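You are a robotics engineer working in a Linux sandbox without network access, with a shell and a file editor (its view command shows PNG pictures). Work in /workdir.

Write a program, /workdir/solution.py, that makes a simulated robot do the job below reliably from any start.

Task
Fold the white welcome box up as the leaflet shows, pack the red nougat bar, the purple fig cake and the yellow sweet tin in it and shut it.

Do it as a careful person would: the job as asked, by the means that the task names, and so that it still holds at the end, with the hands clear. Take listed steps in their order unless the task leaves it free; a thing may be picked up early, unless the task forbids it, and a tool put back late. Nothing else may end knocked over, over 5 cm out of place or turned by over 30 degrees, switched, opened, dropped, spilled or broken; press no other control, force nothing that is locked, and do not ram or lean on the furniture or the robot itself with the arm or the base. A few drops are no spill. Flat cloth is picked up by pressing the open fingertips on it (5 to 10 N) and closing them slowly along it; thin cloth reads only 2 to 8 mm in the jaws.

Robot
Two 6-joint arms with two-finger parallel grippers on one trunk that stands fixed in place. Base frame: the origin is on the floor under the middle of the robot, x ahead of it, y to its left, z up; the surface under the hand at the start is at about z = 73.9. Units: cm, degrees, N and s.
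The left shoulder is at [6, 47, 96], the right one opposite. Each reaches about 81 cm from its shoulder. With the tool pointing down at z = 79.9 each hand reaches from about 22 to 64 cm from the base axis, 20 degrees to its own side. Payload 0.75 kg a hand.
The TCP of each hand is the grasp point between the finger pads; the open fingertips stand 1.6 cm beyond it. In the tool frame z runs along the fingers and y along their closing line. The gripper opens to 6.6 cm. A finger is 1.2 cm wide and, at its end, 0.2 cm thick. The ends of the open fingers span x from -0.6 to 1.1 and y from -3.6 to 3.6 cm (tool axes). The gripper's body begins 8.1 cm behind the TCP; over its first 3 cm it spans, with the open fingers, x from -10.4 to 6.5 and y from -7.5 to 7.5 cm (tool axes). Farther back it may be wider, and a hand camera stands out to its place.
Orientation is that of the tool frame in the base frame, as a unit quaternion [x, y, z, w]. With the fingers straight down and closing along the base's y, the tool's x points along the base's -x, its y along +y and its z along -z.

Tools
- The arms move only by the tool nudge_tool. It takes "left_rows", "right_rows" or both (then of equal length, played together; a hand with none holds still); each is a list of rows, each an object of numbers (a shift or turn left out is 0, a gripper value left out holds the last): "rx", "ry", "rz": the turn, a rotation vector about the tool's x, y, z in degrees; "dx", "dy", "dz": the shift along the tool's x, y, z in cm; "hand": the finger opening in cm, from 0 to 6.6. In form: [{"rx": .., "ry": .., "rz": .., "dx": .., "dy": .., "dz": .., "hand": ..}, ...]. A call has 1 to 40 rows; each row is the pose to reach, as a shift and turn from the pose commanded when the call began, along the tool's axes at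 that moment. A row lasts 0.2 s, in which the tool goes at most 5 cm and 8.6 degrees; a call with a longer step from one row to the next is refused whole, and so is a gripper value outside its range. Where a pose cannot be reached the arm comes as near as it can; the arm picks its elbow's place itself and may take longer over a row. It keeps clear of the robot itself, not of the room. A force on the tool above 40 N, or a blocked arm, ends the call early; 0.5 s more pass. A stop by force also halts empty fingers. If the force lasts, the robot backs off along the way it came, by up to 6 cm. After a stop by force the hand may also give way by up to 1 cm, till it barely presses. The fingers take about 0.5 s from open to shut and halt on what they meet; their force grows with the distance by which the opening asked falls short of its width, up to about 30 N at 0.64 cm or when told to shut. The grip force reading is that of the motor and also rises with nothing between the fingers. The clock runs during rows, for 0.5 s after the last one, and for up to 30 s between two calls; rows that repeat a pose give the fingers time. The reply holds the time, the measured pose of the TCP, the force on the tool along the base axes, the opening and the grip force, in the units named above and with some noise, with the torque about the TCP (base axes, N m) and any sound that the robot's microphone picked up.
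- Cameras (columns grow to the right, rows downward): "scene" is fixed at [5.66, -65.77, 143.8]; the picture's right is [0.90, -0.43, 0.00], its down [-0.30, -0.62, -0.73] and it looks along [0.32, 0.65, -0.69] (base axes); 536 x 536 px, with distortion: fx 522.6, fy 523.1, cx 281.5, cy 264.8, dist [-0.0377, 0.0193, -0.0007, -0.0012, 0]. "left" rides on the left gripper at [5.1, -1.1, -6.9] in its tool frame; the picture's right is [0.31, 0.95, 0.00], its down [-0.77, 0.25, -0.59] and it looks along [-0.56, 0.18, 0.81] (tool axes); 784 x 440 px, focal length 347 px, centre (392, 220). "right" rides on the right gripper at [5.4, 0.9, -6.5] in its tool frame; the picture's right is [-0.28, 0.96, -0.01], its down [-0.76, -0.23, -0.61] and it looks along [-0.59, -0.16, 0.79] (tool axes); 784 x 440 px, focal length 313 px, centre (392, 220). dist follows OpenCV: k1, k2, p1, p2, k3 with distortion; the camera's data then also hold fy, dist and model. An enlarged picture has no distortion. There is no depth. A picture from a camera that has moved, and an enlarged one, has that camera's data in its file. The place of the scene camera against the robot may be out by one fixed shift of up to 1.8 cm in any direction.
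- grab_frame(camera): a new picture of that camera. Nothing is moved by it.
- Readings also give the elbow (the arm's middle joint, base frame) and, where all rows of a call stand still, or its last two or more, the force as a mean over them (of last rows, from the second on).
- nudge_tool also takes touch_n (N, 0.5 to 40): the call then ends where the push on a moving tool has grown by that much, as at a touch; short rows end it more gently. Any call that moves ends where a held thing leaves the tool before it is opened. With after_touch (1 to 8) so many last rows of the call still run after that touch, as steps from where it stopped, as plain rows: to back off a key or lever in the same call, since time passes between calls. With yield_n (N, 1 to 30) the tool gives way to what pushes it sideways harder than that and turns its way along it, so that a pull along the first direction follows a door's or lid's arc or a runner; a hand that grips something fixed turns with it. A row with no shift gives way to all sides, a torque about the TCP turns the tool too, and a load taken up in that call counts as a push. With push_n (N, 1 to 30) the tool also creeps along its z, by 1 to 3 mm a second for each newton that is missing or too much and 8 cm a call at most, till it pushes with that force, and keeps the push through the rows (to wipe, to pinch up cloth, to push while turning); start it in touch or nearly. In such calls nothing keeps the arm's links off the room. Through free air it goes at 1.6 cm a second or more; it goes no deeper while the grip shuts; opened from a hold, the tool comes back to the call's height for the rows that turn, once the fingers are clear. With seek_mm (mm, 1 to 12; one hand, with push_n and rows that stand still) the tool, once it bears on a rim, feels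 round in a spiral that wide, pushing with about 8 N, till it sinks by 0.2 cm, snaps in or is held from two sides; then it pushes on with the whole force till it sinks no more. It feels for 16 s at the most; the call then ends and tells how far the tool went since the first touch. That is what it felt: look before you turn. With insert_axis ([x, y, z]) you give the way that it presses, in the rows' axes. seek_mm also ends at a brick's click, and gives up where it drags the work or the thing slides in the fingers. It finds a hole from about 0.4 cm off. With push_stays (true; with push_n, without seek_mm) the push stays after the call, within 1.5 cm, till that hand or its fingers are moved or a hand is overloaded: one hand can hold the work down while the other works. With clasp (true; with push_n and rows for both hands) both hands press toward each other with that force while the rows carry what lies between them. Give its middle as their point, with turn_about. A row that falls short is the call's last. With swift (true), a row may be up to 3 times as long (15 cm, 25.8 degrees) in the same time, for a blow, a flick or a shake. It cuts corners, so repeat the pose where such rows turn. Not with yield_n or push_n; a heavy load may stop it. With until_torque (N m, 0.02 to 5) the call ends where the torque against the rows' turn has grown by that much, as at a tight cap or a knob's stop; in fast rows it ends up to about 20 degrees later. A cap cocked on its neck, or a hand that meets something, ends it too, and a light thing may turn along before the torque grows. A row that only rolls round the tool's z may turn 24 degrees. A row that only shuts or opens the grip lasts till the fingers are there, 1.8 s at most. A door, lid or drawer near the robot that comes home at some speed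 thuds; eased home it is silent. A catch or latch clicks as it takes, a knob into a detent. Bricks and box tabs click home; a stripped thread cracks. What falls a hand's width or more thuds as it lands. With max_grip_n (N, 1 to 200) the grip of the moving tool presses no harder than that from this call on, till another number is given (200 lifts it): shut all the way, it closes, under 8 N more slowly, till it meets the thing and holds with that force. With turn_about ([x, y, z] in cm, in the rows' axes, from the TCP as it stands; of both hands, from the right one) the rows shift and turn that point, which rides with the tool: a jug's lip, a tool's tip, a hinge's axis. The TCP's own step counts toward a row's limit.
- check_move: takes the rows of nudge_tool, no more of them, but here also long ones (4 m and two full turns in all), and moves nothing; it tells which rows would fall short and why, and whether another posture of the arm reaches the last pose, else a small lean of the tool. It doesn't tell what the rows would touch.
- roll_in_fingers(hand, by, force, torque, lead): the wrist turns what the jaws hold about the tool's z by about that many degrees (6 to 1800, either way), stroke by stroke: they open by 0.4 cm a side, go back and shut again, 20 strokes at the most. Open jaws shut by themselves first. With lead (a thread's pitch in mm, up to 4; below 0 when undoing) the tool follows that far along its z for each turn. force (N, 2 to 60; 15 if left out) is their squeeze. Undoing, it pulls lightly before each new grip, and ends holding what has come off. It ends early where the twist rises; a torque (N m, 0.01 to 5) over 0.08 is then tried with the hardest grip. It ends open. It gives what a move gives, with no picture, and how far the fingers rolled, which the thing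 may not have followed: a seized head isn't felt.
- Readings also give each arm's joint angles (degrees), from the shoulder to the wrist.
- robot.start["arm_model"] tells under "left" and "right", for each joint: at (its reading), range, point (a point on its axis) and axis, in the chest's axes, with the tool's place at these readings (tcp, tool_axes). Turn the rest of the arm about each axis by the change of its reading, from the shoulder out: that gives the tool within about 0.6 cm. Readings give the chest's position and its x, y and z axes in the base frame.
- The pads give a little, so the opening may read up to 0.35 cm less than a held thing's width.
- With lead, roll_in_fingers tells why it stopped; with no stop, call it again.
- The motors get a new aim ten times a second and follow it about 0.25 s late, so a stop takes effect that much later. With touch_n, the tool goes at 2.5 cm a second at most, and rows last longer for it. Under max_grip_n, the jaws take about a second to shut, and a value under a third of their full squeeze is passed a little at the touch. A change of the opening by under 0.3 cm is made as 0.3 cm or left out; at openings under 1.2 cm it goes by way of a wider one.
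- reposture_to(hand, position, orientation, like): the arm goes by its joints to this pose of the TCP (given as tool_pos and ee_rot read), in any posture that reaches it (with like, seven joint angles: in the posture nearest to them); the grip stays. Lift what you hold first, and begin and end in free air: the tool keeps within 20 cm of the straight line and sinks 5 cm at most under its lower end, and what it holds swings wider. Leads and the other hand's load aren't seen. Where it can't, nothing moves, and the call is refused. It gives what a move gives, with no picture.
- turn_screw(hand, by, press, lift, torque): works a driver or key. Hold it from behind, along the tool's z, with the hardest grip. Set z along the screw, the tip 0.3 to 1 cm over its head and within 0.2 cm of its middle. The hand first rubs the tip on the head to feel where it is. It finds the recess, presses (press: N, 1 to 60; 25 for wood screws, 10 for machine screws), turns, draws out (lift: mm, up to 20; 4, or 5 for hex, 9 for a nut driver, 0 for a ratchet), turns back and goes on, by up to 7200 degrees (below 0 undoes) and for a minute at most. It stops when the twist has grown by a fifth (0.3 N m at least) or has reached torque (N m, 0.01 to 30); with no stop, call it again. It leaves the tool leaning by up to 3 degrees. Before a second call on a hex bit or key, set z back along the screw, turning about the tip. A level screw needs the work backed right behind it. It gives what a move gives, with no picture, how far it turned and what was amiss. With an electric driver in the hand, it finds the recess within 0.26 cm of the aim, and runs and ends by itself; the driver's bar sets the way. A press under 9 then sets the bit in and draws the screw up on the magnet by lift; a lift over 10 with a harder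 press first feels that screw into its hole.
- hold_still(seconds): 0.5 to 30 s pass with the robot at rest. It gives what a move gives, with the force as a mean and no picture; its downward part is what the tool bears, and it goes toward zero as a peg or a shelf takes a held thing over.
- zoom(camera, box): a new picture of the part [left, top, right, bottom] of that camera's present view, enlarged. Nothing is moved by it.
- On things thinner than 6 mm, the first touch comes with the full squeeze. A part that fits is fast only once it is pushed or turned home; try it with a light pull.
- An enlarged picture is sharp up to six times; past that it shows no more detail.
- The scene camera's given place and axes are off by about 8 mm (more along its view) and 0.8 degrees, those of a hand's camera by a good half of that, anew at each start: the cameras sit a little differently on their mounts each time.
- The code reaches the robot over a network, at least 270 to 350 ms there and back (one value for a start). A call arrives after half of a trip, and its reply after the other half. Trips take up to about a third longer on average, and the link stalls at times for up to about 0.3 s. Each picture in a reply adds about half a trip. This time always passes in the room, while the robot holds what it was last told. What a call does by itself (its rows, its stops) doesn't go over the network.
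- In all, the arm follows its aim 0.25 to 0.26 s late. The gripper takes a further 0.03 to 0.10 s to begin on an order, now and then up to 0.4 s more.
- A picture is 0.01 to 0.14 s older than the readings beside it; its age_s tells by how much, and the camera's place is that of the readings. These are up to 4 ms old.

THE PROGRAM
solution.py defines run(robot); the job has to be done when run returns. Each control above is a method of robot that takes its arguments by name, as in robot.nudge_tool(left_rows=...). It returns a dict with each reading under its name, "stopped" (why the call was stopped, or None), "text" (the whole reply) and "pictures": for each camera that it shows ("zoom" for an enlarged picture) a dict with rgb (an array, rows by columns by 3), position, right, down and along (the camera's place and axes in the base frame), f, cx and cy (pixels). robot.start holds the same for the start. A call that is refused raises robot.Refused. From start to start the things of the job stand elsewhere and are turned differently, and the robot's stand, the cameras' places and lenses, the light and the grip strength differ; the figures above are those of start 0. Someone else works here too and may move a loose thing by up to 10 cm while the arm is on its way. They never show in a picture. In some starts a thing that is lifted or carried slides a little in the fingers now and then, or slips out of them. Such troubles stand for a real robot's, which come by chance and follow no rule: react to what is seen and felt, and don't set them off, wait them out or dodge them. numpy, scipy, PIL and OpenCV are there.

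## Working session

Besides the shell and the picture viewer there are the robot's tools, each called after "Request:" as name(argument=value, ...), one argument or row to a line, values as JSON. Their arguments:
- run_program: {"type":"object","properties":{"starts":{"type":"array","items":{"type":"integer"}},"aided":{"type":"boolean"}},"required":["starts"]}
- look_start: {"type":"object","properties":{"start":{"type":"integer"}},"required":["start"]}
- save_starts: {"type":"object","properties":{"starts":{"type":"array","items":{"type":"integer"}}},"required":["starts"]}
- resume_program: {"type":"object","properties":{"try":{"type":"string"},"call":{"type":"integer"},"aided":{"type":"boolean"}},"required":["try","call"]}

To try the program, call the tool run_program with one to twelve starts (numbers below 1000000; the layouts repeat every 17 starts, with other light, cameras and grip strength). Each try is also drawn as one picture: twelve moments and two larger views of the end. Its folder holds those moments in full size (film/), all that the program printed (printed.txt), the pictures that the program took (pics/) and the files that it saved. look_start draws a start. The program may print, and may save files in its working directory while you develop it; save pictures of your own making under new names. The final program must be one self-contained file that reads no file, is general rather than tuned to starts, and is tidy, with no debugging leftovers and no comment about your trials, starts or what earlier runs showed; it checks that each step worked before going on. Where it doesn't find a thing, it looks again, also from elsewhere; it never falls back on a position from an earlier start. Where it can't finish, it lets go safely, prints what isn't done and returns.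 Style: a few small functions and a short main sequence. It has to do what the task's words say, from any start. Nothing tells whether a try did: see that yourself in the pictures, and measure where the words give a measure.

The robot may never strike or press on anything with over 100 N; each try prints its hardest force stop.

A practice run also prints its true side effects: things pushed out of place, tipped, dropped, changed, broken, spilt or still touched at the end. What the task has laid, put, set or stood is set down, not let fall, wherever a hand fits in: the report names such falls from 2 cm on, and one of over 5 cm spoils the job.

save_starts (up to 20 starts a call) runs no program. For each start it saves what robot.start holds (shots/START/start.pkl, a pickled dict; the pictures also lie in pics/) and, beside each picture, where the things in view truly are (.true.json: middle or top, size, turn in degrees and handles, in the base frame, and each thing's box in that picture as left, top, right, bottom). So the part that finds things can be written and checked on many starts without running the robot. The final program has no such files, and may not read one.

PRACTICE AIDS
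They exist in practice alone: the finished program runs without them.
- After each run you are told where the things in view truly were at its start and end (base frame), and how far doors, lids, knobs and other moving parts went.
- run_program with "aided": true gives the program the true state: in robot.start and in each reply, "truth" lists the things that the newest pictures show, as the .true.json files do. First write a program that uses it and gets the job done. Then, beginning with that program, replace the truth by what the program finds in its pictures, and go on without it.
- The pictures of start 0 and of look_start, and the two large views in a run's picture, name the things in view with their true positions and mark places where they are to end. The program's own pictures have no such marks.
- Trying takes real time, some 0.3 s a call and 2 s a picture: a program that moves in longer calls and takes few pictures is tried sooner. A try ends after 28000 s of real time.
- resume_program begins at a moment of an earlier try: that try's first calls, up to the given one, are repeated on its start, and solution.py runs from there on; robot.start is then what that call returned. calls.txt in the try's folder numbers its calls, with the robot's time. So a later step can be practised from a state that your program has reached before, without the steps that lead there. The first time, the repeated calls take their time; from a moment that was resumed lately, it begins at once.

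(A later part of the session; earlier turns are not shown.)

```bash
cd /workdir && grep -n 'open(\|imwrite\|imread\|pickle\|np.load\|np.save\|truth\|import ' solution.py; echo ---; grep -n -i 'start [0-9]\|earlier run\|trial\|tried\|debug\|TODO' solution.py; echo ---; tail -60 solution.py
```

```text
2:import re
3:from contextlib import suppress
4:from functools import partial
5:from itertools import product
7:import cv2
8:import numpy as np
9:from scipy.optimize import least_squares
10:from scipy.spatial.transform import Rotation
---
---
            toward = np.array([cos(bearing), side * sin(bearing), 0])
            R = aim(0.2 * toward + [0.1, -side * sin(lean) / cos(lean), -1], toward)
            along, eye = R @ arm.mount[:3, 2], R @ (arm.mount[:3, 3] - TIP)
            target = [np.clip(x, 33, 36), side * max(side * y + 2, -5), z]
            T = pose(R, (target - eye + 0.8 * along * (height + eye[2]) / along[2]) * [1, 1, 0] + (z + height) * UP)
            if arm.reaches(T):
                self.rig.travel(hand, [T], OPEN, z + 12)
                view = self.rig.view(hand)
                good += self.add(arm, view)
                tip = find_fingertips(view, self.brightest[hand], arm) if good >= wanted else None
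                if tip is not None:
                    arm.tip = tip
                    return stand_by(self.rig, hand)
        raise Failed(f'the {hand} hand cannot be calibrated')


def get_ready(rig):
    """Find the blank, clear the table round it, slide it to the middle and calibrate both arms on it."""
    survey = Survey(rig)
    stand_by(rig, 'left')
    lookouts = [((33, -20, 42), (38, -18)), ((30, -35, 36), (36, -28)), ((28, -12, 32), (34, -5))]
    if not any(survey.add(rig.arms['right'], view_from(rig, 'right', *lookout, survey.z)) for lookout in lookouts):
        raise Failed('the flat box cannot be found')
    for hand in ('right', 'left'):
        survey.tour(hand, 4)
    clear_table(rig, survey.z - HALF)
    stand_by(rig, 'left')
    box = Box(survey.blank)
    look(rig, box, ['right'])
    feel_card(rig, box, 'right')
    place(rig, box, 34, -10)
    survey.moved_to(box.T)
    for hand in ('right', 'left'):
        survey.tour(hand, 9)
    box.T = survey.blank
    feel_card(rig, box, 'left')
    stand_by(rig, 'left')
    feel_card(rig, box, 'right')
    return box


# ---------------------------------------------------------------- the job

STEPS = [('fold the sides up', fold_sides), ('fold the ears in', fold_ears), ('roll the front wall over', fold_front),
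         ('fold the wings and the flap in', crease_lid), ('raise the back wall and the lid', raise_lid),
         ('pack the sweets', pack), ('shut the lid', shut_lid)]


def run(robot):
    rig, to_do = Rig(robot), list(STEPS)
    try:
        box = get_ready(rig)
        while to_do:
            to_do[0][1](rig, box)
            to_do.pop(0)
    except (Failed, robot.Refused) as why:
        let_go(rig)
        print(f'Stopped, as {why}. Not done:', ', '.join(name for name, _ in to_do))
    else:
        print('The box is folded, packed and shut.')
```

View /workdir/my/m.png

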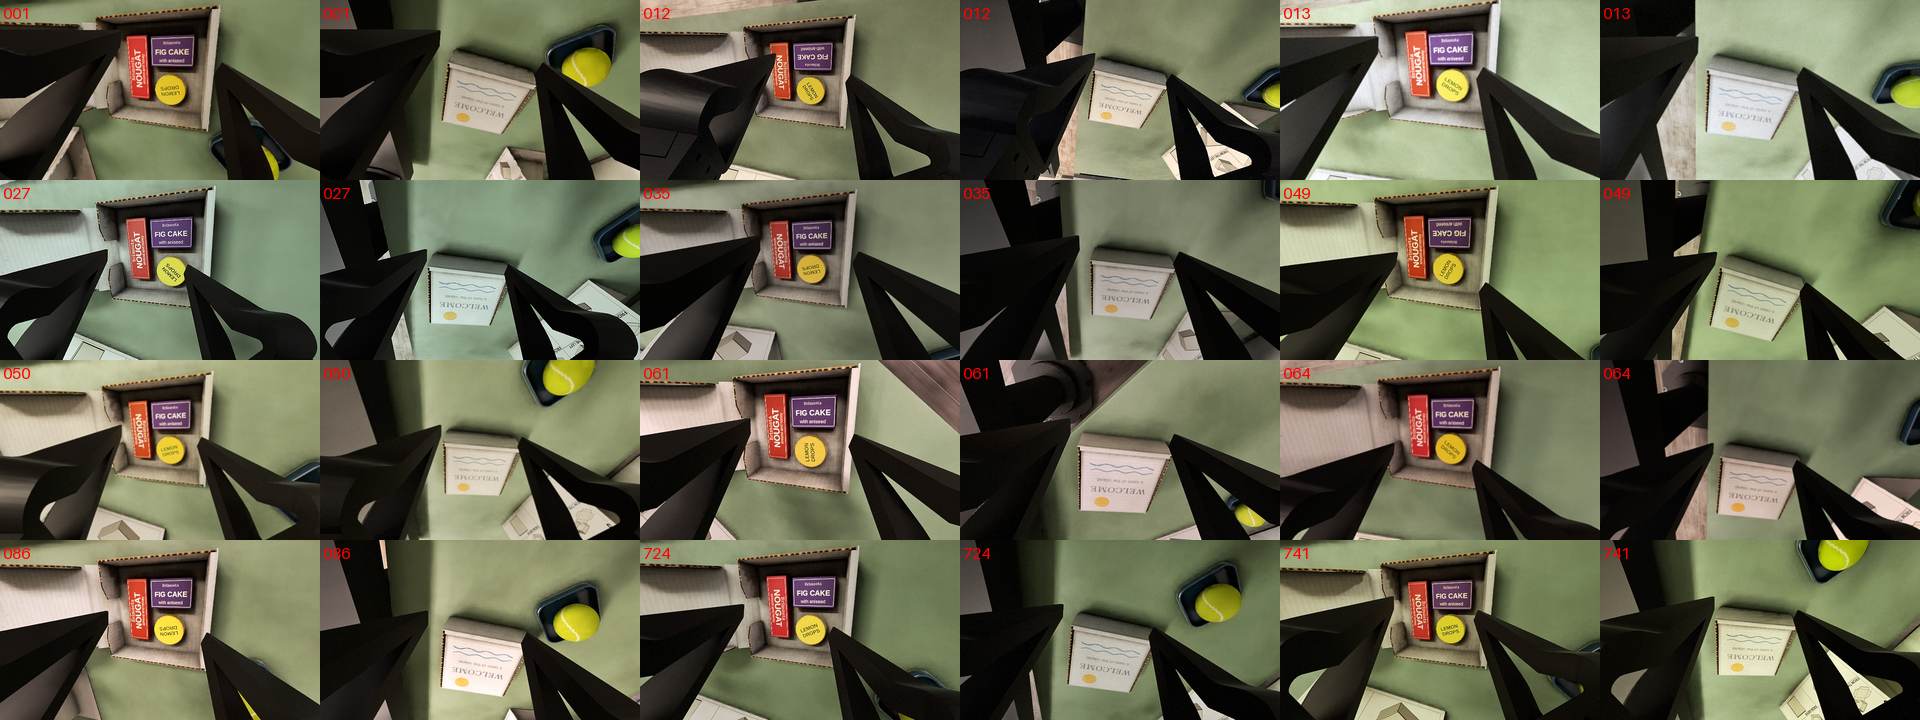

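```bash
cd /workdir && cat my/ends.py; ls -t | head -20
```

```text
"""ends.py PREFIX: overhead picture before shutting and the last picture of each try"""
import sys,glob
from PIL import Image,ImageDraw
D=sorted(glob.glob(f'runs/{sys.argv[1]}_start*')); w,h=320,180; W=Image.new('RGB',(w*6,h*((len(D)+2)//3)))
for j,d in enumerate(D):
    fs=sorted(glob.glob(d+'/pics/*.png')); k=max(i for i in range(len(fs)-1) if 'left' in fs[i] and 'left' in fs[i+1])
    for c,f in enumerate((fs[k],fs[-2])):
        i=Image.open(f).convert('RGB').resize((w,h),Image.LANCZOS); ImageDraw.Draw(i).text((3,3),d[-3:],fill=(255,0,0),font_size=16); W.paste(i,(w*(2*(j%3)+c),h*(j//3)))
W.save('my/m.png')
__pycache__
runs
my
shots
solution.py
log.txt
servo.txt
src
src_old
pics
start0
```

```bash
cd /workdir && python3 my/ends.py 111; for d in runs/111_start* runs/112_start* runs/118_start*; do echo "$d: $(tail -n 3 $d/printed.txt | tr '\n' ' ')"; done; ls runs | tail -30
```

```text
runs/111_start707: The box is folded, packed and shut. 
runs/111_start758: The box is folded, packed and shut. 
runs/111_start792: The box is folded, packed and shut. 
runs/111_start843: The box is folded, packed and shut. 
runs/111_start877: The box is folded, packed and shut. 
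runs/112_start1001: The box is folded, packed and shut. 
runs/112_start1002: The box is folded, packed and shut. 
runs/112_start1003: The box is folded, packed and shut. 
runs/112_start1004: The box is folded, packed and shut. 
runs/112_start1005: The box is folded, packed and shut. 
runs/112_start1006: The box is folded, packed and shut. 
runs/112_start1007: The box is folded, packed and shut. 
runs/112_start1008: The box is folded, packed and shut. 
runs/112_start1009: The box is folded, packed and shut. 
runs/112_start1016: The box is folded, packed and shut. 
runs/112_start1017: The box is folded, packed and shut. 
runs/112_start1030: The box is folded, packed and shut. 
runs/118_start2001: The box is folded, packed and shut. 
runs/118_start2012: The box is folded, packed and shut. 
runs/118_start2013: The box is folded, packed and shut. 
runs/118_start2027: The box is folded, packed and shut. 
runs/118_start2035: The box is folded, packed and shut. 
runs/118_start2049: The box is folded, packed and shut. 
runs/118_start2050: The box is folded, packed and shut. 
runs/118_start2061: The box is folded, packed and shut. 
runs/118_start2064: The box is folded, packed and shut. 
runs/118_start2086: The box is folded, packed and shut. 
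runs/118_start724: The box is folded, packed and shut. 
runs/118_start741: The box is folded, packed and shut. 
108_start711
111_start707
111_start758
111_start792
111_start843
111_start877
112_start1001
112_start1002
112_start1003
112_start1004
112_start1005
112_start1006
112_start1007
112_start1008
112_start1009
112_start1016
112_start1017
112_start1030
118_start2001
118_start2012
118_start2013
118_start2027
118_start2035
118_start2049
118_start2050
118_start2061
118_start2064
118_start2086
118_start724
118_start741
```

View /workdir/my/m.png

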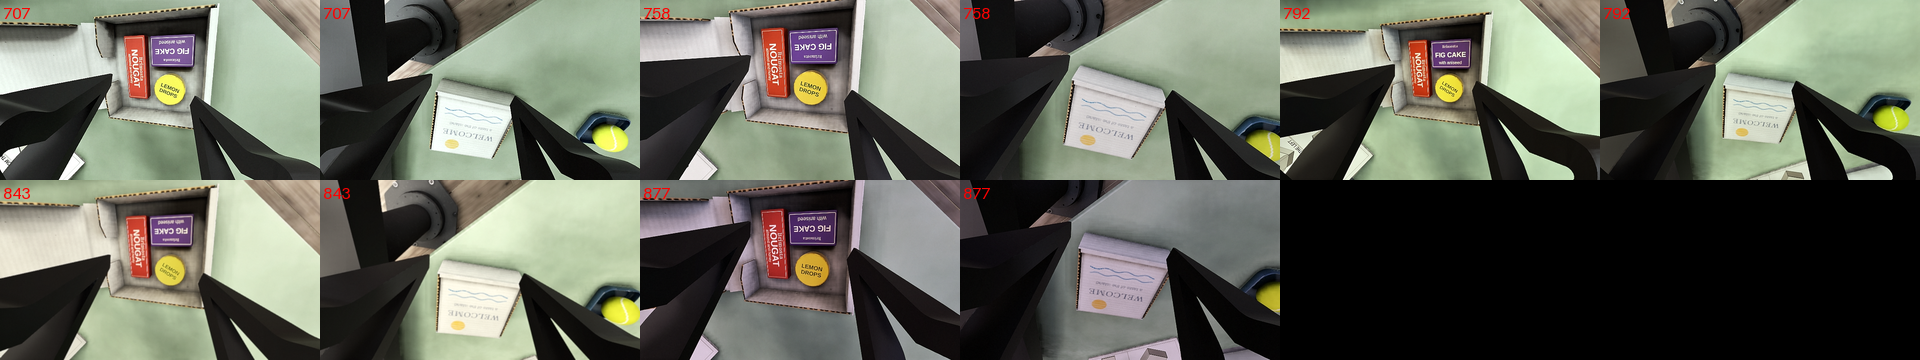

